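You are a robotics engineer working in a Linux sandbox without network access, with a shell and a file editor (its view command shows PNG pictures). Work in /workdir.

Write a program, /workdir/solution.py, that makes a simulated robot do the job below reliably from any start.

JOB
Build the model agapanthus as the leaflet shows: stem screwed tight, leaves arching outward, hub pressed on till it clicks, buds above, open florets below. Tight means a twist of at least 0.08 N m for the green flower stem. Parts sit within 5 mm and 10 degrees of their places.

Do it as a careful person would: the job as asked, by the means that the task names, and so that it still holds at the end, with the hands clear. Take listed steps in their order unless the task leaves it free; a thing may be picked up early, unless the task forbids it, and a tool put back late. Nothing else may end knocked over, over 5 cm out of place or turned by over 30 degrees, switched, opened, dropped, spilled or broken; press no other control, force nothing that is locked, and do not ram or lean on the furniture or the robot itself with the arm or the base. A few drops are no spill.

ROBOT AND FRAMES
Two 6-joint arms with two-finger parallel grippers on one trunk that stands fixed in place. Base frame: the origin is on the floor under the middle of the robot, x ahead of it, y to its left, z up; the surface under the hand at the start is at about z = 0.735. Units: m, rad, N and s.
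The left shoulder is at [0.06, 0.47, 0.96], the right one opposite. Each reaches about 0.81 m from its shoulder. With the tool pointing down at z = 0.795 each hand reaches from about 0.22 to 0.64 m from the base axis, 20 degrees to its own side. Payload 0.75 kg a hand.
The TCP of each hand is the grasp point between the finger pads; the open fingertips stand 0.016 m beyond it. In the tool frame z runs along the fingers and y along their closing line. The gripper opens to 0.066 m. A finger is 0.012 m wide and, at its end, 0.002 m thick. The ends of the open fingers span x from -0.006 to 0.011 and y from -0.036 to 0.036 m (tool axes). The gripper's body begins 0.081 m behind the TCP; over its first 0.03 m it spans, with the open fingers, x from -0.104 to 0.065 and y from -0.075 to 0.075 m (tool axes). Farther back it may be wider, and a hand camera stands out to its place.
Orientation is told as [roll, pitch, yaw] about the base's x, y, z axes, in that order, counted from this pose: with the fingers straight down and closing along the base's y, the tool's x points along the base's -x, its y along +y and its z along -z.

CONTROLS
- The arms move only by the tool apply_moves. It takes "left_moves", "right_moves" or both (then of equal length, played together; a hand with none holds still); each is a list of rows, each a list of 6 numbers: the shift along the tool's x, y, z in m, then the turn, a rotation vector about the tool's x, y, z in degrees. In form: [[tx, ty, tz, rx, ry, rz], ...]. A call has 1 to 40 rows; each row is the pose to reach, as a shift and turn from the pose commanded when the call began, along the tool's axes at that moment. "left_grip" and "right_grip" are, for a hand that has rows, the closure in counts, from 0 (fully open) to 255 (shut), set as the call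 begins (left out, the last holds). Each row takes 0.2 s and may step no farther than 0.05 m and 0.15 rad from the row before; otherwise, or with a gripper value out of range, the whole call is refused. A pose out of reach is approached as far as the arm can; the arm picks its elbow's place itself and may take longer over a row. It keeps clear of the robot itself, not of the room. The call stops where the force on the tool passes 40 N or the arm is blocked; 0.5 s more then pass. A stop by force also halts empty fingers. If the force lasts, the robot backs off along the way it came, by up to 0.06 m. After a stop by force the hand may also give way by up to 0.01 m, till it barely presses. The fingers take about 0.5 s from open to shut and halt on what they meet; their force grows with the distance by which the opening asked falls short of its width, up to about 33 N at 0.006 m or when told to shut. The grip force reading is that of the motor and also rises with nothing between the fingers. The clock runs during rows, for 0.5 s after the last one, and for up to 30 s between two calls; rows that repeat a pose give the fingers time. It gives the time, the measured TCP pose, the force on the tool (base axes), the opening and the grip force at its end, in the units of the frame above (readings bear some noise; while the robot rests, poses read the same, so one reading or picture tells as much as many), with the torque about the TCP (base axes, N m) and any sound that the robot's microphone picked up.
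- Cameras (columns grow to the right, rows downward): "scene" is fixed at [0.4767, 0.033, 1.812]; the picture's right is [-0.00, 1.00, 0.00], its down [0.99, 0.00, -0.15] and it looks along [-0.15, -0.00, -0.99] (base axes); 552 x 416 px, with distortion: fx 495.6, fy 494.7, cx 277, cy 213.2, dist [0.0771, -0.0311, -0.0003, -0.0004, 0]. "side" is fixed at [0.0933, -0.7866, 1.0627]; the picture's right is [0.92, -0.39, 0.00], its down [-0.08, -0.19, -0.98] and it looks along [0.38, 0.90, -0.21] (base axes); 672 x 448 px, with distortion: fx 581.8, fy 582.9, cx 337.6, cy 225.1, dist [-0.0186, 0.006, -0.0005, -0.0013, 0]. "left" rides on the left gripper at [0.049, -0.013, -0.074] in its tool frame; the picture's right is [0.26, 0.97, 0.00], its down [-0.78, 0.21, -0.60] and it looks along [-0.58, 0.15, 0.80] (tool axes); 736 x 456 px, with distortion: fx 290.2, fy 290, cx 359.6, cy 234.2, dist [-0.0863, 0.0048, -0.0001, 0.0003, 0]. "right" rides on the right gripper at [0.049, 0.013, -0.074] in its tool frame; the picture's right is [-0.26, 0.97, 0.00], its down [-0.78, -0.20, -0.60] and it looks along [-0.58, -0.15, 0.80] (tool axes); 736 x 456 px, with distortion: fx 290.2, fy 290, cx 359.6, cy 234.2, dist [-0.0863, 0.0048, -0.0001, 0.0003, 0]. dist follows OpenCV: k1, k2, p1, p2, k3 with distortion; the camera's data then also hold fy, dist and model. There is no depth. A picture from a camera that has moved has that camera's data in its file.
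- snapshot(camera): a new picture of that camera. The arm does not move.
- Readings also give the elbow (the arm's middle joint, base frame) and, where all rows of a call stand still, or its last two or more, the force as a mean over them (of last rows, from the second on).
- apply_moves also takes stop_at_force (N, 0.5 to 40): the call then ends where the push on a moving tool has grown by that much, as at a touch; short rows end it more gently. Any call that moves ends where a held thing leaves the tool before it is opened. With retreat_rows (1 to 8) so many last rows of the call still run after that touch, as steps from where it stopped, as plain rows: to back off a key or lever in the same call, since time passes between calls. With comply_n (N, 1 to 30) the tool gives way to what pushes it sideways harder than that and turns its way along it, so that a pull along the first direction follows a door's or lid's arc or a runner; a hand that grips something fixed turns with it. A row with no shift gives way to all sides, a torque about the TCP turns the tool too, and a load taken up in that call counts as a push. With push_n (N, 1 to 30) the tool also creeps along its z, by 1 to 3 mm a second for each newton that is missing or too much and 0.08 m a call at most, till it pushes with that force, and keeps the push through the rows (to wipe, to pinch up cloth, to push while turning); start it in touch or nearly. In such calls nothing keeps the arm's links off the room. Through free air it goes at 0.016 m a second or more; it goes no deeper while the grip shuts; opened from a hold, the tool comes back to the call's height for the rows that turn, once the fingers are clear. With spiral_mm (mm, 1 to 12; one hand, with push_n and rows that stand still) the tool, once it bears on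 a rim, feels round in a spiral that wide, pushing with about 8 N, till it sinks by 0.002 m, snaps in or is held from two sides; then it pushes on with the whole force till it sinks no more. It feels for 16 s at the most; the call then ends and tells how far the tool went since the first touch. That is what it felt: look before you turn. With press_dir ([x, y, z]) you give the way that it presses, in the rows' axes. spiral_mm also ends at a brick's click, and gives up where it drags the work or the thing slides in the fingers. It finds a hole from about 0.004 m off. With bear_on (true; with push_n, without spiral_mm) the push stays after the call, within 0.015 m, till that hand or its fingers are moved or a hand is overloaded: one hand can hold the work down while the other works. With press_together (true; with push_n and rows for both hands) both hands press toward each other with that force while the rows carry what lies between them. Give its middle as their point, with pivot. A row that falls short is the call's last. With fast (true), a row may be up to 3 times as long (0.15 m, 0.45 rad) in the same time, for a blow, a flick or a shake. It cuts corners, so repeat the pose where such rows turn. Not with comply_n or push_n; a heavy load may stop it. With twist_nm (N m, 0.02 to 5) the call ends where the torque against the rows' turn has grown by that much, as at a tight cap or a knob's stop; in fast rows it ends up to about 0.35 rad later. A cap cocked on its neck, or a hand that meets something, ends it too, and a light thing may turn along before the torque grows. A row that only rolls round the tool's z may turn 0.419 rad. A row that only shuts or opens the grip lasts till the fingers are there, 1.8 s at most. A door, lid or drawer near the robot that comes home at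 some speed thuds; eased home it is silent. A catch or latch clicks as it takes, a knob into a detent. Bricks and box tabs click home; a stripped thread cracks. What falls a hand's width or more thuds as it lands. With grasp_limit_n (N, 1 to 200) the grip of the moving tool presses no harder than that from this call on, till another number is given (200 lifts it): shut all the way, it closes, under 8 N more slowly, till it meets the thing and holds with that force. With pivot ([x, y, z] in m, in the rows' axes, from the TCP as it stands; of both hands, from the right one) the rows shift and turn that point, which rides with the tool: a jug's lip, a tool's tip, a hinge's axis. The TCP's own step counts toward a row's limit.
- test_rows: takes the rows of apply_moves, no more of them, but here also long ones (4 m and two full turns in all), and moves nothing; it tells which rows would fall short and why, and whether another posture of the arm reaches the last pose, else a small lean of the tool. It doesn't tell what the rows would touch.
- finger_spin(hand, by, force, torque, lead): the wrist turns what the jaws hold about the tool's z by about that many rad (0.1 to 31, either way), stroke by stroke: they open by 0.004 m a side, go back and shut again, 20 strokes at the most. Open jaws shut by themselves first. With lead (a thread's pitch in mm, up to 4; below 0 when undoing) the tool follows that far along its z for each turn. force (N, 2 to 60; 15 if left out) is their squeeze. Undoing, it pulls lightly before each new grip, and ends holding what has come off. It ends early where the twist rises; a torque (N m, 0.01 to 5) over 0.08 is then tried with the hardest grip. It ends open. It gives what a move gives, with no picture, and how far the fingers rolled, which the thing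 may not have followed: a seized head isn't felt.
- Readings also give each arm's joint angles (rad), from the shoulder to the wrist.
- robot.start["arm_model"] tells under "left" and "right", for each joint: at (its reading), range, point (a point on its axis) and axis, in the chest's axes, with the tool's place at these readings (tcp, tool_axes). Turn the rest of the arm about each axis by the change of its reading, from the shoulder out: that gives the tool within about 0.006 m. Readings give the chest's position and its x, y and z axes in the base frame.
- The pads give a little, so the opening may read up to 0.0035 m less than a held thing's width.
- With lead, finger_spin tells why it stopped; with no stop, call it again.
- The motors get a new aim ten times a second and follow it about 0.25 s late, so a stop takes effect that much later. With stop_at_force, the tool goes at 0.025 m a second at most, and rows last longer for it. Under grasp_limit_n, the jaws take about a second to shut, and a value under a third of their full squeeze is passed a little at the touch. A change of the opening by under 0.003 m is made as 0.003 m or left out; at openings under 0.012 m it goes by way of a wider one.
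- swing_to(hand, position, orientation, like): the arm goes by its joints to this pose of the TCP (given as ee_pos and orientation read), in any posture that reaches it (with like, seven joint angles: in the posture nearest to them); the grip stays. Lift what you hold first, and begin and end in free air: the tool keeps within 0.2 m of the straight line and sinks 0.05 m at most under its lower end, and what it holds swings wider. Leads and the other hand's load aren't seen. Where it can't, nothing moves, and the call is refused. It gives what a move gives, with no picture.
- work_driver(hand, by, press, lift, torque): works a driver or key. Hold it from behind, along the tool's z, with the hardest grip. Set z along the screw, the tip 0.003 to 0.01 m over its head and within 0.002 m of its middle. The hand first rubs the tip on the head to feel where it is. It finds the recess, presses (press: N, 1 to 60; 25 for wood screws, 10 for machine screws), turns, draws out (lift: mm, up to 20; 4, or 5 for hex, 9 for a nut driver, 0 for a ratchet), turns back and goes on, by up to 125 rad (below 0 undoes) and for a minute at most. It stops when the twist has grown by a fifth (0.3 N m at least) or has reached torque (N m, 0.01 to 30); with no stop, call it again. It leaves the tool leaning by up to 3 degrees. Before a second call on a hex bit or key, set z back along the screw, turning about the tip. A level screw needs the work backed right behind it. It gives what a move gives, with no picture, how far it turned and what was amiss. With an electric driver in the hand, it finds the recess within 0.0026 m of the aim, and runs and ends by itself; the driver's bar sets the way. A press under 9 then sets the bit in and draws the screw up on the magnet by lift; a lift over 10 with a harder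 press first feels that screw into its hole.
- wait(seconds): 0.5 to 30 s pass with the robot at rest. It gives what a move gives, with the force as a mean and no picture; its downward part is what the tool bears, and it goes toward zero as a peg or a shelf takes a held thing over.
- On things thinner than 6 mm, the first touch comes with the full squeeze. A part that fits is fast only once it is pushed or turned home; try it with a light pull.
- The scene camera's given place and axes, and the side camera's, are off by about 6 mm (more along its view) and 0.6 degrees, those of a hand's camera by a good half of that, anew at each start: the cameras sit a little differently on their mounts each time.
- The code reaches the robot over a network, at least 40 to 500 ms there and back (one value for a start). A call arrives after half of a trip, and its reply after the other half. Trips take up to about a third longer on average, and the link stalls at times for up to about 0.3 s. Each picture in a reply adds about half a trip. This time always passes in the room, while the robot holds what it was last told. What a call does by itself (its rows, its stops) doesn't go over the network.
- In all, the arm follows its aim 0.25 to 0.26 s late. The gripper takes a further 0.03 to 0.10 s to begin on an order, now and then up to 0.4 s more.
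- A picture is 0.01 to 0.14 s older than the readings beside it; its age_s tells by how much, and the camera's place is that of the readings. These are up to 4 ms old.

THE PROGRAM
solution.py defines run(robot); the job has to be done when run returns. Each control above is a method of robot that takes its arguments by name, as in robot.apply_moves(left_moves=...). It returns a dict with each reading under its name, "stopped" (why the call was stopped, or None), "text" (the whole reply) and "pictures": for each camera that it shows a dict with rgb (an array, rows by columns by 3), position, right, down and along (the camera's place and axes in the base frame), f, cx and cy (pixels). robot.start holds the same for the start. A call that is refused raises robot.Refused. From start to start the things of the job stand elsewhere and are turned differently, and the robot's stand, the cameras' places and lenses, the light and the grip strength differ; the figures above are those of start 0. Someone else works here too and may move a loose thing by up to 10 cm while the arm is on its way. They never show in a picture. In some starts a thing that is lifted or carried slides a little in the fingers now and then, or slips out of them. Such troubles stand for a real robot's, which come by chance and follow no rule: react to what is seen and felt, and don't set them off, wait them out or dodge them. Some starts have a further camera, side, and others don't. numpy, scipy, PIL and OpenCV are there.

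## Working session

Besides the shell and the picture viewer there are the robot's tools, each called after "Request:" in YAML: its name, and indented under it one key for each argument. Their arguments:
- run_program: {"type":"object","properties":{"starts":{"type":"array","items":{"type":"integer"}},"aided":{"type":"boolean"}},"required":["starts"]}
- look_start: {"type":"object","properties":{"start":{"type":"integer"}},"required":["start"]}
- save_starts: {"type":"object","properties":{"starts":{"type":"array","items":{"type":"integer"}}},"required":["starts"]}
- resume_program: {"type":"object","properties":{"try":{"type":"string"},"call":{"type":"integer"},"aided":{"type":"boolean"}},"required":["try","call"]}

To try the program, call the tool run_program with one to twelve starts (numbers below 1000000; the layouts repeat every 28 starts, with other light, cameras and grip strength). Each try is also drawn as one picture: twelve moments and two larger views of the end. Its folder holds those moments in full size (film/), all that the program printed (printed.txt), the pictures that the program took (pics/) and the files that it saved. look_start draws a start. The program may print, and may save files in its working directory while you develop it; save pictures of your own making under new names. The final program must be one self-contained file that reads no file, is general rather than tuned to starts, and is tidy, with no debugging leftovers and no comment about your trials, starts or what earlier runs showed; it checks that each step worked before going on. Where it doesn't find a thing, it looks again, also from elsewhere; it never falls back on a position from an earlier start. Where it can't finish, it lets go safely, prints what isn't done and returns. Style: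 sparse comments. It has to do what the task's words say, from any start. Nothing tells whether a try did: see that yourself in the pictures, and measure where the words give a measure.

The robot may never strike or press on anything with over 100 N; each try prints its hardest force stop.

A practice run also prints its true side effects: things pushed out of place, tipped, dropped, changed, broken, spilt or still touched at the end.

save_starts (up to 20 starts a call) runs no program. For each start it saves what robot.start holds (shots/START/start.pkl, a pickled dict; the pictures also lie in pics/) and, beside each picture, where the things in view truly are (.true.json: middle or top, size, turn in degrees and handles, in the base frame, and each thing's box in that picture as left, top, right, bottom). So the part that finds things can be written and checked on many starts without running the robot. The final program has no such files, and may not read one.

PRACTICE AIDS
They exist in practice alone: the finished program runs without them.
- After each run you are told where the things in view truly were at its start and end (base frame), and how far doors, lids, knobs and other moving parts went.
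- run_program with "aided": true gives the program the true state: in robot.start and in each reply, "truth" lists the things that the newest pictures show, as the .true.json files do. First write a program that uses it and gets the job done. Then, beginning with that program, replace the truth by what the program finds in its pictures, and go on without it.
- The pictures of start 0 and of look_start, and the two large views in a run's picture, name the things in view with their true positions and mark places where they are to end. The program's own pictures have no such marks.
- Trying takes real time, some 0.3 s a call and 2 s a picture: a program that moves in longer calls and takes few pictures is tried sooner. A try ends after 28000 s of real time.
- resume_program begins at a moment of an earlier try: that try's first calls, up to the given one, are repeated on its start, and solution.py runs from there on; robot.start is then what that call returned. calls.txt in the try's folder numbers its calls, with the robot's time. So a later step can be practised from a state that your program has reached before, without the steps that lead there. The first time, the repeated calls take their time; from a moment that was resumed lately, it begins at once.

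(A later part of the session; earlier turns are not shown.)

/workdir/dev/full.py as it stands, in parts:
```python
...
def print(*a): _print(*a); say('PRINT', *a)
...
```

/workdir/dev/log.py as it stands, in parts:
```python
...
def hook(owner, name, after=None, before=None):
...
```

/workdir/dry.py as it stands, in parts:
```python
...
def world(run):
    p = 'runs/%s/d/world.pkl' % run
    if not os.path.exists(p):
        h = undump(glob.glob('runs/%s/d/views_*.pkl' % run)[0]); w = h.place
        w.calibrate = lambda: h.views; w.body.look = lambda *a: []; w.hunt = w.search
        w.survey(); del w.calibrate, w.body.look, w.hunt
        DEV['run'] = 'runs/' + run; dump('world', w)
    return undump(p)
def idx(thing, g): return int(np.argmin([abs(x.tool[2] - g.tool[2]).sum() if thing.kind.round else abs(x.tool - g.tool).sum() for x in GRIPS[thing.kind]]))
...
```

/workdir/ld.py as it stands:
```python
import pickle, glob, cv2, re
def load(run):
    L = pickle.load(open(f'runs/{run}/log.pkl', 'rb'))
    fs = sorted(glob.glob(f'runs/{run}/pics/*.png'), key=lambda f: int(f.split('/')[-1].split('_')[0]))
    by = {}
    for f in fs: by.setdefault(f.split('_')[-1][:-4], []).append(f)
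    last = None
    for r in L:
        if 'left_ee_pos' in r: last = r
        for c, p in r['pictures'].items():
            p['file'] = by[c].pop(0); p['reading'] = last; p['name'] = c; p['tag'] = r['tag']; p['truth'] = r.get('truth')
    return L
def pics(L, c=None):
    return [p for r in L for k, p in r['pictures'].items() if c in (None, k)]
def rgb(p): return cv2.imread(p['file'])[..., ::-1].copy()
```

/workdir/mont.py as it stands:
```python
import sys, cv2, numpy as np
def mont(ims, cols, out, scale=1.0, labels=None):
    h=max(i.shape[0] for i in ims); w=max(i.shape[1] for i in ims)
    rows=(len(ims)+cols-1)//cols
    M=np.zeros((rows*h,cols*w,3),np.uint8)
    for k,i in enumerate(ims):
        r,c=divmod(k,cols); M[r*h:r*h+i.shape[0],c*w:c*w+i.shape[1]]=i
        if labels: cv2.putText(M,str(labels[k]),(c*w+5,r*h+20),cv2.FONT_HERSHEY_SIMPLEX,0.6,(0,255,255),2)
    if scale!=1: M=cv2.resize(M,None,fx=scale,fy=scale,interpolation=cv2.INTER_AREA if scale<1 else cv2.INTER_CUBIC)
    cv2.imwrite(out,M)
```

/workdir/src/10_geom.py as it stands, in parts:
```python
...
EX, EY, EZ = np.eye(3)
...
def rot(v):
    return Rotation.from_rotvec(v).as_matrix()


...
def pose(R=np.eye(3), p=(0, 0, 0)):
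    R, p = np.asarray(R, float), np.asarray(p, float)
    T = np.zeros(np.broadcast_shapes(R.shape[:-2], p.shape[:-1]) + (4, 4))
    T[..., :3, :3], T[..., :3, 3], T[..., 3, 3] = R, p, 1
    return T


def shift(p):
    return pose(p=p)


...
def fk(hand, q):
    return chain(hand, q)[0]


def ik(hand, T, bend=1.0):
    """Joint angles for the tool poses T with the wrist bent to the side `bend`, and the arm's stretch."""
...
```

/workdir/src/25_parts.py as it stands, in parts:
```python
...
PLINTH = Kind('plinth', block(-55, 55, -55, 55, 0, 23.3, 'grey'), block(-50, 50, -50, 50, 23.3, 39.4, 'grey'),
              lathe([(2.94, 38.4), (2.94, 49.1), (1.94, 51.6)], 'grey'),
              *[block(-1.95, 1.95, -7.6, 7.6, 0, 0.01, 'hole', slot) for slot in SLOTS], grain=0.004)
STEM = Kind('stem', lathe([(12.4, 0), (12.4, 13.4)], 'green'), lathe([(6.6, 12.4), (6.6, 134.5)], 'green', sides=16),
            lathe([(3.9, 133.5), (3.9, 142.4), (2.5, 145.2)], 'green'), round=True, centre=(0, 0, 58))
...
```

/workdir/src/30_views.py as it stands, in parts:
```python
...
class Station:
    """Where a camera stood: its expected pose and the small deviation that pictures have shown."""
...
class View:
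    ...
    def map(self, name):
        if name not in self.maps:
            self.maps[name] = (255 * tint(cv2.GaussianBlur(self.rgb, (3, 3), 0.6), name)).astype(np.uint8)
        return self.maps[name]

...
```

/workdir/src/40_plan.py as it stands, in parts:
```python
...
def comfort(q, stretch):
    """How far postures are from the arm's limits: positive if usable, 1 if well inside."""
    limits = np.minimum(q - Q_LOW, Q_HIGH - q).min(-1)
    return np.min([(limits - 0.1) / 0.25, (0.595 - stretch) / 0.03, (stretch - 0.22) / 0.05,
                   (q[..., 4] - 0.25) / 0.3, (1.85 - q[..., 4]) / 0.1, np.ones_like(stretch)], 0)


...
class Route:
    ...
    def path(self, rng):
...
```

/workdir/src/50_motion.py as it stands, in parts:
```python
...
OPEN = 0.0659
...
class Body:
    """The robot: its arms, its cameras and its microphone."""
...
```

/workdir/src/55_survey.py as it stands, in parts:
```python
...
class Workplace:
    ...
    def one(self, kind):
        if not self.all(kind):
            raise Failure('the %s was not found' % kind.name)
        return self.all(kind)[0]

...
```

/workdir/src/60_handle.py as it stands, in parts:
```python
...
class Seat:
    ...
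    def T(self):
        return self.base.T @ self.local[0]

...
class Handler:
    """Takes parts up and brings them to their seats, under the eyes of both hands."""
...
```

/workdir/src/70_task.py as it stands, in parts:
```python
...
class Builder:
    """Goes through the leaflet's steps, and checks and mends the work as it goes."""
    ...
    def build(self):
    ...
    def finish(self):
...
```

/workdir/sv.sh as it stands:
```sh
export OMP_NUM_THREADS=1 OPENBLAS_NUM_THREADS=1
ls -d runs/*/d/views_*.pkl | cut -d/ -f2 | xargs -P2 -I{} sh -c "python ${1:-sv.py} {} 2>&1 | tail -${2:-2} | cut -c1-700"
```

Request:
run_program:
  starts: [1,4]
  aided: true

```text
start 1: the program crashed; ended at 6 s after 3 calls; force stops 0; side effects: none; picture: runs/029_start1/film.png
truly, at the start (base frame, m): stone plinth middle [0.462, -0.048, 0.761], turned -78.0 degrees; strap leaf middle [0.378, -0.341, 0.786], turned -92.0 degrees; strap leaf middle [0.428, -0.343, 0.786], turned -92.0 degrees; strap leaf middle [0.478, -0.345, 0.786], turned -92.0 degrees; strap leaf middle [0.528, -0.347, 0.786], turned -92.0 degrees; purple bud middle [0.38, 0.348, 0.778], turned -90.0 degrees; purple bud middle [0.38, 0.283, 0.778], turned -90.0 degrees; purple bud middle [0.38, 0.218, 0.778], turned -90.0 degrees; purple bud middle [0.38, 0.153, 0.778], turned -90.0 degrees; purple bud middle [0.45, 0.348, 0.778], turned -90.0 degrees; purple bud middle [0.45, 0.282, 0.778], turned -90.0 degrees; open blue floret middle [0.528, 0.412, 0.745], turned -85.0 degrees; open blue floret middle [0.38, 0.07, 0.745], turned 116.0 degrees; open blue floret middle [0.661, 0.284, 0.745], turned -68.0 degrees; open blue floret middle [0.576, 0.389, 0.745], turned 53.0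 degrees; open blue floret middle [0.286, 0.156, 0.745], turned 32.0 degrees
truly, at the end (base frame, m): stone plinth middle [0.462, -0.048, 0.761], turned -78.0 degrees; strap leaf middle [0.378, -0.341, 0.786], turned -92.0 degrees; strap leaf middle [0.428, -0.343, 0.786], turned -92.0 degrees; strap leaf middle [0.478, -0.345, 0.786], turned -92.0 degrees; strap leaf middle [0.528, -0.347, 0.786], turned -92.0 degrees; purple bud middle [0.38, 0.348, 0.778], turned -90.0 degrees; purple bud middle [0.38, 0.283, 0.778], turned -90.0 degrees; purple bud middle [0.38, 0.218, 0.778], turned -90.0 degrees; purple bud middle [0.38, 0.153, 0.778], turned -90.0 degrees; purple bud middle [0.45, 0.348, 0.778], turned -90.0 degrees; purple bud middle [0.45, 0.282, 0.778], turned -90.0 degrees; open blue floret middle [0.528, 0.412, 0.745], turned -85.0 degrees; open blue floret middle [0.38, 0.07, 0.745], turned 116.0 degrees; open blue floret middle [0.661, 0.284, 0.745], turned -68.0 degrees; open blue floret middle [0.576, 0.389, 0.745], turned 53.0 degrees; open blue floret middle [0.286, 0.156, 0.745], turned 32.0 degrees
Traceback (most recent call last):
  File "solution.py", line 2411, in run
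    if not RESUME: return _run(Spy(robot))
                          ~~~~^^^^^^^^^^^^
  File "solution.py", line 2284, in run
    place.survey()
    ~~~~~~~~~~~~^^
  File "solution.py", line 1727, in survey
    views = self.calibrate() + self.body.look(*self.body.fixed)
            ~~~~~~~~~~~~~~^^
  File "solution.py", line 1635, in calibrate
    self.park(arm)
    ~~~~~~~~~^^^^^
  File "solution.py", line 1568, in park
    arm.travel(goal, self.room(arm))
    ~~~~~~~~~~^^^^^^^^^^^^^^^^^^^^^^
  File "solution.py", line 2349, in f
    if after: after(r, *a, **k)
              ~~~~~^^^^^^^^^^^^
  File "solution.py", line 2376, in <lambda>
    hook(Arm, 'travel', after=lambda r, s, g, room: say('travel', s.hand, g.round(2)))
                                                    ~~~^^^^^^^^^^^^^^^^^^^^^^^^^^^^^^
  File "solution.py", line 2307, in say
    with open(DEV['run'] + '/trace.txt', 'a') as f: print('[%d t%.0f w%.0f c%.0f]' % (DEV['calls'] + DEV.get('base', 0), DEV['t'], time.time() - DEV['t0'], time.process_time()), *a, file=f)
                                                    ~~~~~^^^^^^^^^^^^^^^^^^^^^^^^^^^^^^^^^^^^^^^^^^^^^^^^^^^^^^^^^^^^^^^^^^^^^^^^^^^^^^^^^^^^^^^^^^^^^^^^^^^^^^^^^^^^^^^^^^^^^^^^^^^^^^^^^^^^
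TypeError: print() got an unexpected keyword argument 'file'

start 4: the program crashed; ended at 5 s after 3 calls; force stops 0; side effects: none; picture: runs/029_start4/film.png
truly, at the start (base frame, m): stone plinth middle [0.462, -0.047, 0.761], turned -93.0 degrees; strap leaf middle [0.375, -0.33, 0.786], turned -90.0 degrees; strap leaf middle [0.425, -0.33, 0.786], turned -90.0 degrees; strap leaf middle [0.475, -0.331, 0.786], turned -90.0 degrees; strap leaf middle [0.525, -0.331, 0.786], turned -90.0 degrees; purple bud middle [0.38, 0.348, 0.778], turned -90.0 degrees; purple bud middle [0.38, 0.283, 0.778], turned -90.0 degrees; purple bud middle [0.38, 0.218, 0.778], turned -90.0 degrees; purple bud middle [0.38, 0.153, 0.778], turned -90.0 degrees; purple bud middle [0.45, 0.348, 0.778], turned -90.0 degrees; purple bud middle [0.45, 0.283, 0.778], turned -90.0 degrees; open blue floret middle [0.301, 0.347, 0.745], turned 160.0 degrees; open blue floret middle [0.309, 0.251, 0.745], turned 6.0 degrees; open blue floret middle [0.562, 0.083, 0.745], turned -67.0 degrees; open blue floret middle [0.46, 0.109, 0.745], turned -74.0 degrees; open blue floret middle [0.638, 0.231, 0.745], turned 75.0 degrees
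truly, at the end (base frame, m): stone plinth middle [0.462, -0.047, 0.761], turned -93.0 degrees; strap leaf middle [0.375, -0.33, 0.786], turned -90.0 degrees; strap leaf middle [0.425, -0.33, 0.786], turned -90.0 degrees; strap leaf middle [0.475, -0.331, 0.786], turned -90.0 degrees; strap leaf middle [0.525, -0.331, 0.786], turned -90.0 degrees; purple bud middle [0.38, 0.348, 0.778], turned -90.0 degrees; purple bud middle [0.38, 0.283, 0.778], turned -90.0 degrees; purple bud middle [0.38, 0.218, 0.778], turned -90.0 degrees; purple bud middle [0.38, 0.153, 0.778], turned -90.0 degrees; purple bud middle [0.45, 0.348, 0.778], turned -90.0 degrees; purple bud middle [0.45, 0.283, 0.778], turned -90.0 degrees; open blue floret middle [0.301, 0.347, 0.745], turned 160.0 degrees; open blue floret middle [0.309, 0.251, 0.745], turned 6.0 degrees; open blue floret middle [0.562, 0.083, 0.745], turned -67.0 degrees; open blue floret middle [0.46, 0.109, 0.745], turned -74.0 degrees; open blue floret middle [0.638, 0.231, 0.745], turned 75.0 degrees
Traceback (most recent call last):
  File "solution.py", line 2411, in run
    if not RESUME: return _run(Spy(robot))
                          ~~~~^^^^^^^^^^^^
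  File "solution.py", line 2284, in run
    place.survey()
    ~~~~~~~~~~~~^^
  File "solution.py", line 1727, in survey
    views = self.calibrate() + self.body.look(*self.body.fixed)
            ~~~~~~~~~~~~~~^^
  File "solution.py", line 1635, in calibrate
    self.park(arm)
    ~~~~~~~~~^^^^^
  File "solution.py", line 1568, in park
    arm.travel(goal, self.room(arm))
    ~~~~~~~~~~^^^^^^^^^^^^^^^^^^^^^^
  File "solution.py", line 2349, in f
    if after: after(r, *a, **k)
              ~~~~~^^^^^^^^^^^^
  File "solution.py", line 2376, in <lambda>
    hook(Arm, 'travel', after=lambda r, s, g, room: say('travel', s.hand, g.round(2)))
                                                    ~~~^^^^^^^^^^^^^^^^^^^^^^^^^^^^^^
  File "solution.py", line 2307, in say
    with open(DEV['run'] + '/trace.txt', 'a') as f: print('[%d t%.0f w%.0f c%.0f]' % (DEV['calls'] + DEV.get('base', 0), DEV['t'], time.time() - DEV['t0'], time.process_time()), *a, file=f)
                                                    ~~~~~^^^^^^^^^^^^^^^^^^^^^^^^^^^^^^^^^^^^^^^^^^^^^^^^^^^^^^^^^^^^^^^^^^^^^^^^^^^^^^^^^^^^^^^^^^^^^^^^^^^^^^^^^^^^^^^^^^^^^^^^^^^^^^^^^^^^
TypeError: print() got an unexpected keyword argument 'file'
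```

```bash
cd /workdir && sed -i "s/as f: print('\[%d t/as f: __import__('builtins').print('[%d t/" dev/log.py && cat > mock.py <<'EOF'
import off
from dry import *
G = vars(off)
class Mock:
    class Refused(Exception): pass
    def __init__(s, body): s.b = body; s.T = {h: fk(h, a.aim) for h, a in body.arms.items()}; s.t = 0; s.n = 0; s.pics = 0
def call(body, control, **a):
    m = body.mock; m.n += 1; m.t += 0.8
    for h, arm in body.arms.items():
        if h + '_moves' in a:
            r = np.array(a[h + '_moves']); m.t += 0.2 * len(r); m.T[h] = m.T[h] @ pose(rot(np.radians(r[-1, 3:])), r[-1, :3])
        if h + '_grip' in a: arm.opening = OPEN * (1 - a[h + '_grip'] / 255) if a[h + '_grip'] < 255 else arm.hold.width if arm.hold else 0
    return {'stopped': None}
def look(body, *cams):
    body.mock.pics += len(cams); st = {h: Station((0.0015, 0.0005), calibration=a.calibration, q=a.q) for h, a in body.arms.items()}; st.update(body.fixed)
    return [type('V', (), dict(stations=st, T=st[c].T, name=c))() for c in cams]
Body.call, Body.look = call, look
hook(Arm, 'travel', after=lambda r, s, g, room: setattr(s, 'q', np.array(g)))
def drove(r, s, path, *a, force=(0, 0, 0), **k):
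    s.q = path[-1]
    if force[2] < -15: s.body.sounds.append('snap')
    if comfort(s.q, ik(s.hand, fk(s.hand, s.q))[1]) < -0.3: OUT.append('LIMIT%s' % s.q.round(1))
hook(Arm, 'drive', after=drove)
G['fit'] = lambda rig, sp, *a, **k: {t: [] for t in sp}; G['agreement'] = lambda l: 1.0; G['settle'] = lambda *a, **k: 1.0
Handler.find_load = lambda *a: None
def rolled(r, s, by, c, **k):
    if k: t = W[0].one(STEM); t.T = shift(-min(0.00025, t.T[2, 3] - W[0].one(PLINTH).T[2, 3] - 0.04) * EZ) @ t.T
hook(Arm, 'roll', after=rolled)
OUT = []; W = [0]
G['print'] = lambda *a: OUT.append('<%s>' % ' '.join(map(str, a))[-40:]) if '<%s>' % ' '.join(map(str, a))[-40:] not in OUT[-3:] else 0
hook(Handler, 'take', before=lambda s, t, v: OUT.append('%s%d:%.1f' % (v.arm.hand[0].upper(), idx(t, v.grip), v.cost)))
hook(Handler, 'hand_over', before=lambda s, a, m: OUT.append('>%d' % idx(a.load, m.grip)))
hook(Handler, 'insert', before=lambda s, seat, v: OUT.append('%s:%.1f |' % (seat.name[:2], v.cost)))
hook(Arm, 'drag', after=lambda r, s, m: OUT.append('slide%s' % m[:2]))
def go(w, name):
    t0 = time.time(); OUT.clear(); W[0] = w; w.body.mock = m = Mock(w.body); b = Builder(w); b.build(); b.finish()
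    print(name, 'cpu %.0f t %.0f calls %d pics %d' % (time.time() - t0, m.t, m.n, m.pics), b.plinth.T[:2, 3].round(2), *OUT); return b
if __name__ == '__main__':
    for run in sys.argv[1:]: go(world(run), run)
EOF
sed -i 's/cut -c1-260/cut -c1-700/' sv.sh; sh sv.sh mock.py 3
```

```text
028_start1 cpu 45 t 1513 calls 473 pics 351 [ 0.43 -0.12] slide[-0.03 -0.08] R0:0.0 st:0.0 | R20:0.1 le:0.4 | R14:0.5 le:0.2 | R14:0.5 le:0.3 | <he left hand finds no place to look from> le:0.3 | R14:0.2 le:0.1 | R0:1.3 hu:0.1 | L1:1.0 bu:0.2 | L1:1.3 bu:0.1 | L5:0.0 >3 LIMIT[ 1.3  1.3  0.2 -1.5  0.9  1.2] LIMIT[ 1.3  1.3  0.2 -1.5  0.9  1.2] LIMIT[ 1.3  1.3  0.2 -1.5  0.9  1.2] LIMIT[ 1.3  1.3  0.2 -1.5  0.9  1.2] LIMIT[ 1.3  1.3  0.2 -1.5  0.9  1.2] LIMIT[ 1.3  1.3  0.2 -1.5  0.9  1.2] LIMIT[ 1.3  1.3  0.2 -1.5  0.9  1.2] LIMIT[ 1.3  1.3  0.2 -1.5  0.9  1.2] bu:0.4 | L6:0.2 bu:0.1 | L8:0.4 bu:1.2 | L6:0.2 bu:0.2 | R7:0.8 fl:0.6 | L5:0.2 fl:0.5 | <e right hand finds no place to look from> f
028_start0 cpu 76 t 1460 calls 507 pics 332 [ 0.35 -0.03] slide[-0.15 -0.07] R0:0.0 st:0.0 | R14:0.5 le:0.2 | <back: no leaf can be brought to its seat> R14:0.2 le:0.0 | R14:0.4 le:0.2 | <back: no leaf can be brought to its seat> R5:0.3 hu:0.1 | R1:1.2 >26 LIMIT[ 0.8  1.3  0.2  1.8  2.1 -1. ] LIMIT[ 0.8  1.3  0.2  1.8  2.1 -1. ] LIMIT[ 0.8  1.3  0.2  1.8  2.1 -1. ] LIMIT[ 0.8  1.3  0.2  1.8  2.1 -1. ] LIMIT[ 0.8  1.3  0.2  1.8  2.1 -1. ] LIMIT[ 0.8  1.3  0.2  1.8  2.1 -1. ] LIMIT[ 0.8  1.3  0.2  1.8  2.1 -1. ] LIMIT[ 0.8  1.3  0.2  1.8  2.1 -1. ] le:1.0 | L6:0.2 bu:0.0 | L7:0.3 bu:0.1 | L5:0.0 bu:0.1 | L8:0.4 bu:0.1 | L5:0.0 bu:0.0 | L6:0.2 bu:0.1 | L5:0.8 fl:0.4 | L10:1.8 >2 LIMIT[ 1.1  1.5
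028_start3 cpu 16 t 296 calls 169 pics 77 [0.43 0.02] slide[-0.05 -0.03] R1:0.1 st:0.0 | <Setback: no hand gets at the stem> <, floret, floret, floret, floret, floret>
028_start4 cpu 47 t 1403 calls 451 pics 346 [ 0.37 -0.07] slide[-0.09 -0.02] R0:0.0 st:0.0 | R14:0.4 le:0.4 | R20:0.1 le:0.4 | R14:0.5 le:0.1 | R9:0.3 le:0.3 | R15:0.3 hu:0.1 | L7:0.3 bu:0.0 | R7:0.5 bu:0.1 | L6:0.2 bu:0.1 | L8:0.4 bu:0.6 | L5:0.0 bu:0.0 | L7:0.3 bu:0.1 | L5:0.2 fl:0.4 | L10:0.6 >4 LIMIT[0.9 1.5 0.2 2.7 1.6 1.9] LIMIT[0.9 1.5 0.2 2.7 1.6 1.9] LIMIT[0.9 1.5 0.2 2.7 1.6 1.9] LIMIT[0.9 1.5 0.2 2.7 1.6 1.9] LIMIT[0.9 1.5 0.2 2.7 1.6 1.9] LIMIT[0.9 1.5 0.2 2.7 1.6 1.9] LIMIT[0.9 1.5 0.2 2.7 1.6 1.9] LIMIT[0.9 1.5 0.2 2.7 1.6 1.9] fl:2.2 | L6:0.8 >3 LIMIT[ 1.   1.5  0.2  3.1  1.6 -1.4] LIMIT[ 1.   1.5  0.2  3.1  1.6 -1.4] LIMIT[ 1.   1.5  0.2  3.1  1.6 -1.4] LIMIT[ 1.   1.5  0.2  
028_start2 cpu 122 t 2066 calls 589 pics 370 [0.32 0.1 ] slide[-0.08 -0.04] R1:0.0 st:0.0 | <back: no leaf can be brought to its seat> R14:0.4 le:0.2 | R16:0.2 le:0.2 | <back: no leaf can be brought to its seat> R0:1.0 hu:0.0 | L17:0.2 >6 LIMIT[ 1.1  1.3  0.2 -2.6  3.   0.2] LIMIT[ 1.1  1.3  0.2 -2.6  3.   0.2] LIMIT[ 1.1  1.3  0.2 -2.6  3.   0.2] LIMIT[ 1.1  1.3  0.2 -2.6  3.   0.2] LIMIT[ 1.1  1.3  0.2 -2.6  3.   0.2] LIMIT[ 1.1  1.3  0.2 -2.6  3.   0.2] LIMIT[ 1.1  1.3  0.2 -2.6  3.   0.2] LIMIT[ 1.1  1.3  0.2 -2.6  3.   0.2] >18 LIMIT[0.8 1.2 0.2 1.4 1.2 0.1] LIMIT[0.8 1.2 0.2 1.4 1.2 0.1] LIMIT[0.8 1.2 0.2 1.4 1.2 0.1] LIMIT[0.8 1.2 0.2 1.4 1.2 0.1] LIMIT[0.8 1.2 0.2 1.4 1.2 0.1] LIMIT[
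028_start5 cpu 145 t 1776 calls 546 pics 388 [ 0.35 -0.05] slide[-0.1  0. ] R0:0.0 st:0.0 | R20:0.1 le:0.5 | <he left hand finds no place to look from> le:0.5 | R14:0.5 le:0.2 | R14:0.4 le:0.2 | R14:0.2 le:0.1 | R5:0.3 hu:0.1 | L6:0.2 bu:0.2 | L6:0.2 bu:0.1 | L8:0.4 bu:0.1 | L5:0.0 bu:0.0 | L8:0.4 bu:0.2 | L6:0.2 bu:0.1 | L5:0.2 fl:0.3 | L6:0.7 fl:0.5 | L9:0.8 <ret could not be got into a fitting hold> L9:0.4 L7:0.5 >3 LIMIT[ 1.1  1.5  0.2  3.4  1.7 -1.6] LIMIT[ 1.1  1.5  0.2  3.4  1.7 -1.6] LIMIT[ 1.1  1.5  0.2  3.4  1.7 -1.6] LIMIT[ 1.1  1.5  0.2  3.4  1.7 -1.6] LIMIT[ 1.1  1.5  0.2  3.4  1.7 -1.6] LIMIT[ 1.1  1.5  0.2  3.4  1.7 -1.6] LIMIT[ 1.1  1.5  0.2  3.4  1.7 -1.6] LIMIT[ 1.1  1.5  0
```

```bash
cd /workdir && ls && wc -l src/*.py dev/*.py *.py
```

```text
base.py
build.py
cal13.pkl
dev
dry.py
e_.py
ed.py
fitkin.py
fits.py
kin.py
last.py
ld.py
mock.py
mont.py
off.py
p1.py
par_new.pkl
pics
plot.py
probe_common.py
runs
sfit.py
sfm.py
shapes0.py
shots
solution.py
src
start0
sv.py
sv.sh
t1.py
t10.py
t11.py
t12.py
t13.py
t14.py
t15.py
t16.py
t17.py
t18.py
t19.py
t2.py
t20.py
t21.py
t22.py
t3.py
t4.py
t5.py
t6.py
t7.py
t8.py
t9.py
tab.py
v
   226 src/10_geom.py
   112 src/20_shapes.py
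   136 src/25_parts.py
   252 src/30_views.py
   150 src/35_fit.py
   219 src/37_find.py
   127 src/40_plan.py
    88 src/45_grips.py
   200 src/50_motion.py
   224 src/55_survey.py
    94 src/58_planner.py
   242 src/60_handle.py
   220 src/70_task.py
    26 dev/full.py
   101 dev/log.py
     8 dev/p2.py
    21 dev/p3.py
     7 dev/x.py
    45 base.py
     5 build.py
    37 dry.py
    16 e_.py
    10 ed.py
    63 fitkin.py
     9 fits.py
    41 kin.py
     5 last.py
    15 ld.py
    39 mock.py
    10 mont.py
    53 off.py
    32 p1.py
    16 plot.py
    44 probe_common.py
    27 sfit.py
    95 sfm.py
    55 shapes0.py
  2418 solution.py
    15 sv.py
    14 t1.py
    17 t10.py
    18 t11.py
    11 t12.py
    13 t13.py
    15 t14.py
    13 t15.py
    16 t16.py
    17 t17.py
    12 t18.py
    10 t19.py
    15 t2.py
    16 t20.py
    27 t21.py
     6 t22.py
    21 t3.py
    25 t4.py
    62 t5.py
    10 t6.py
    17 t7.py
    42 t8.py
    29 t9.py
    21 tab.py
  5950 total
```

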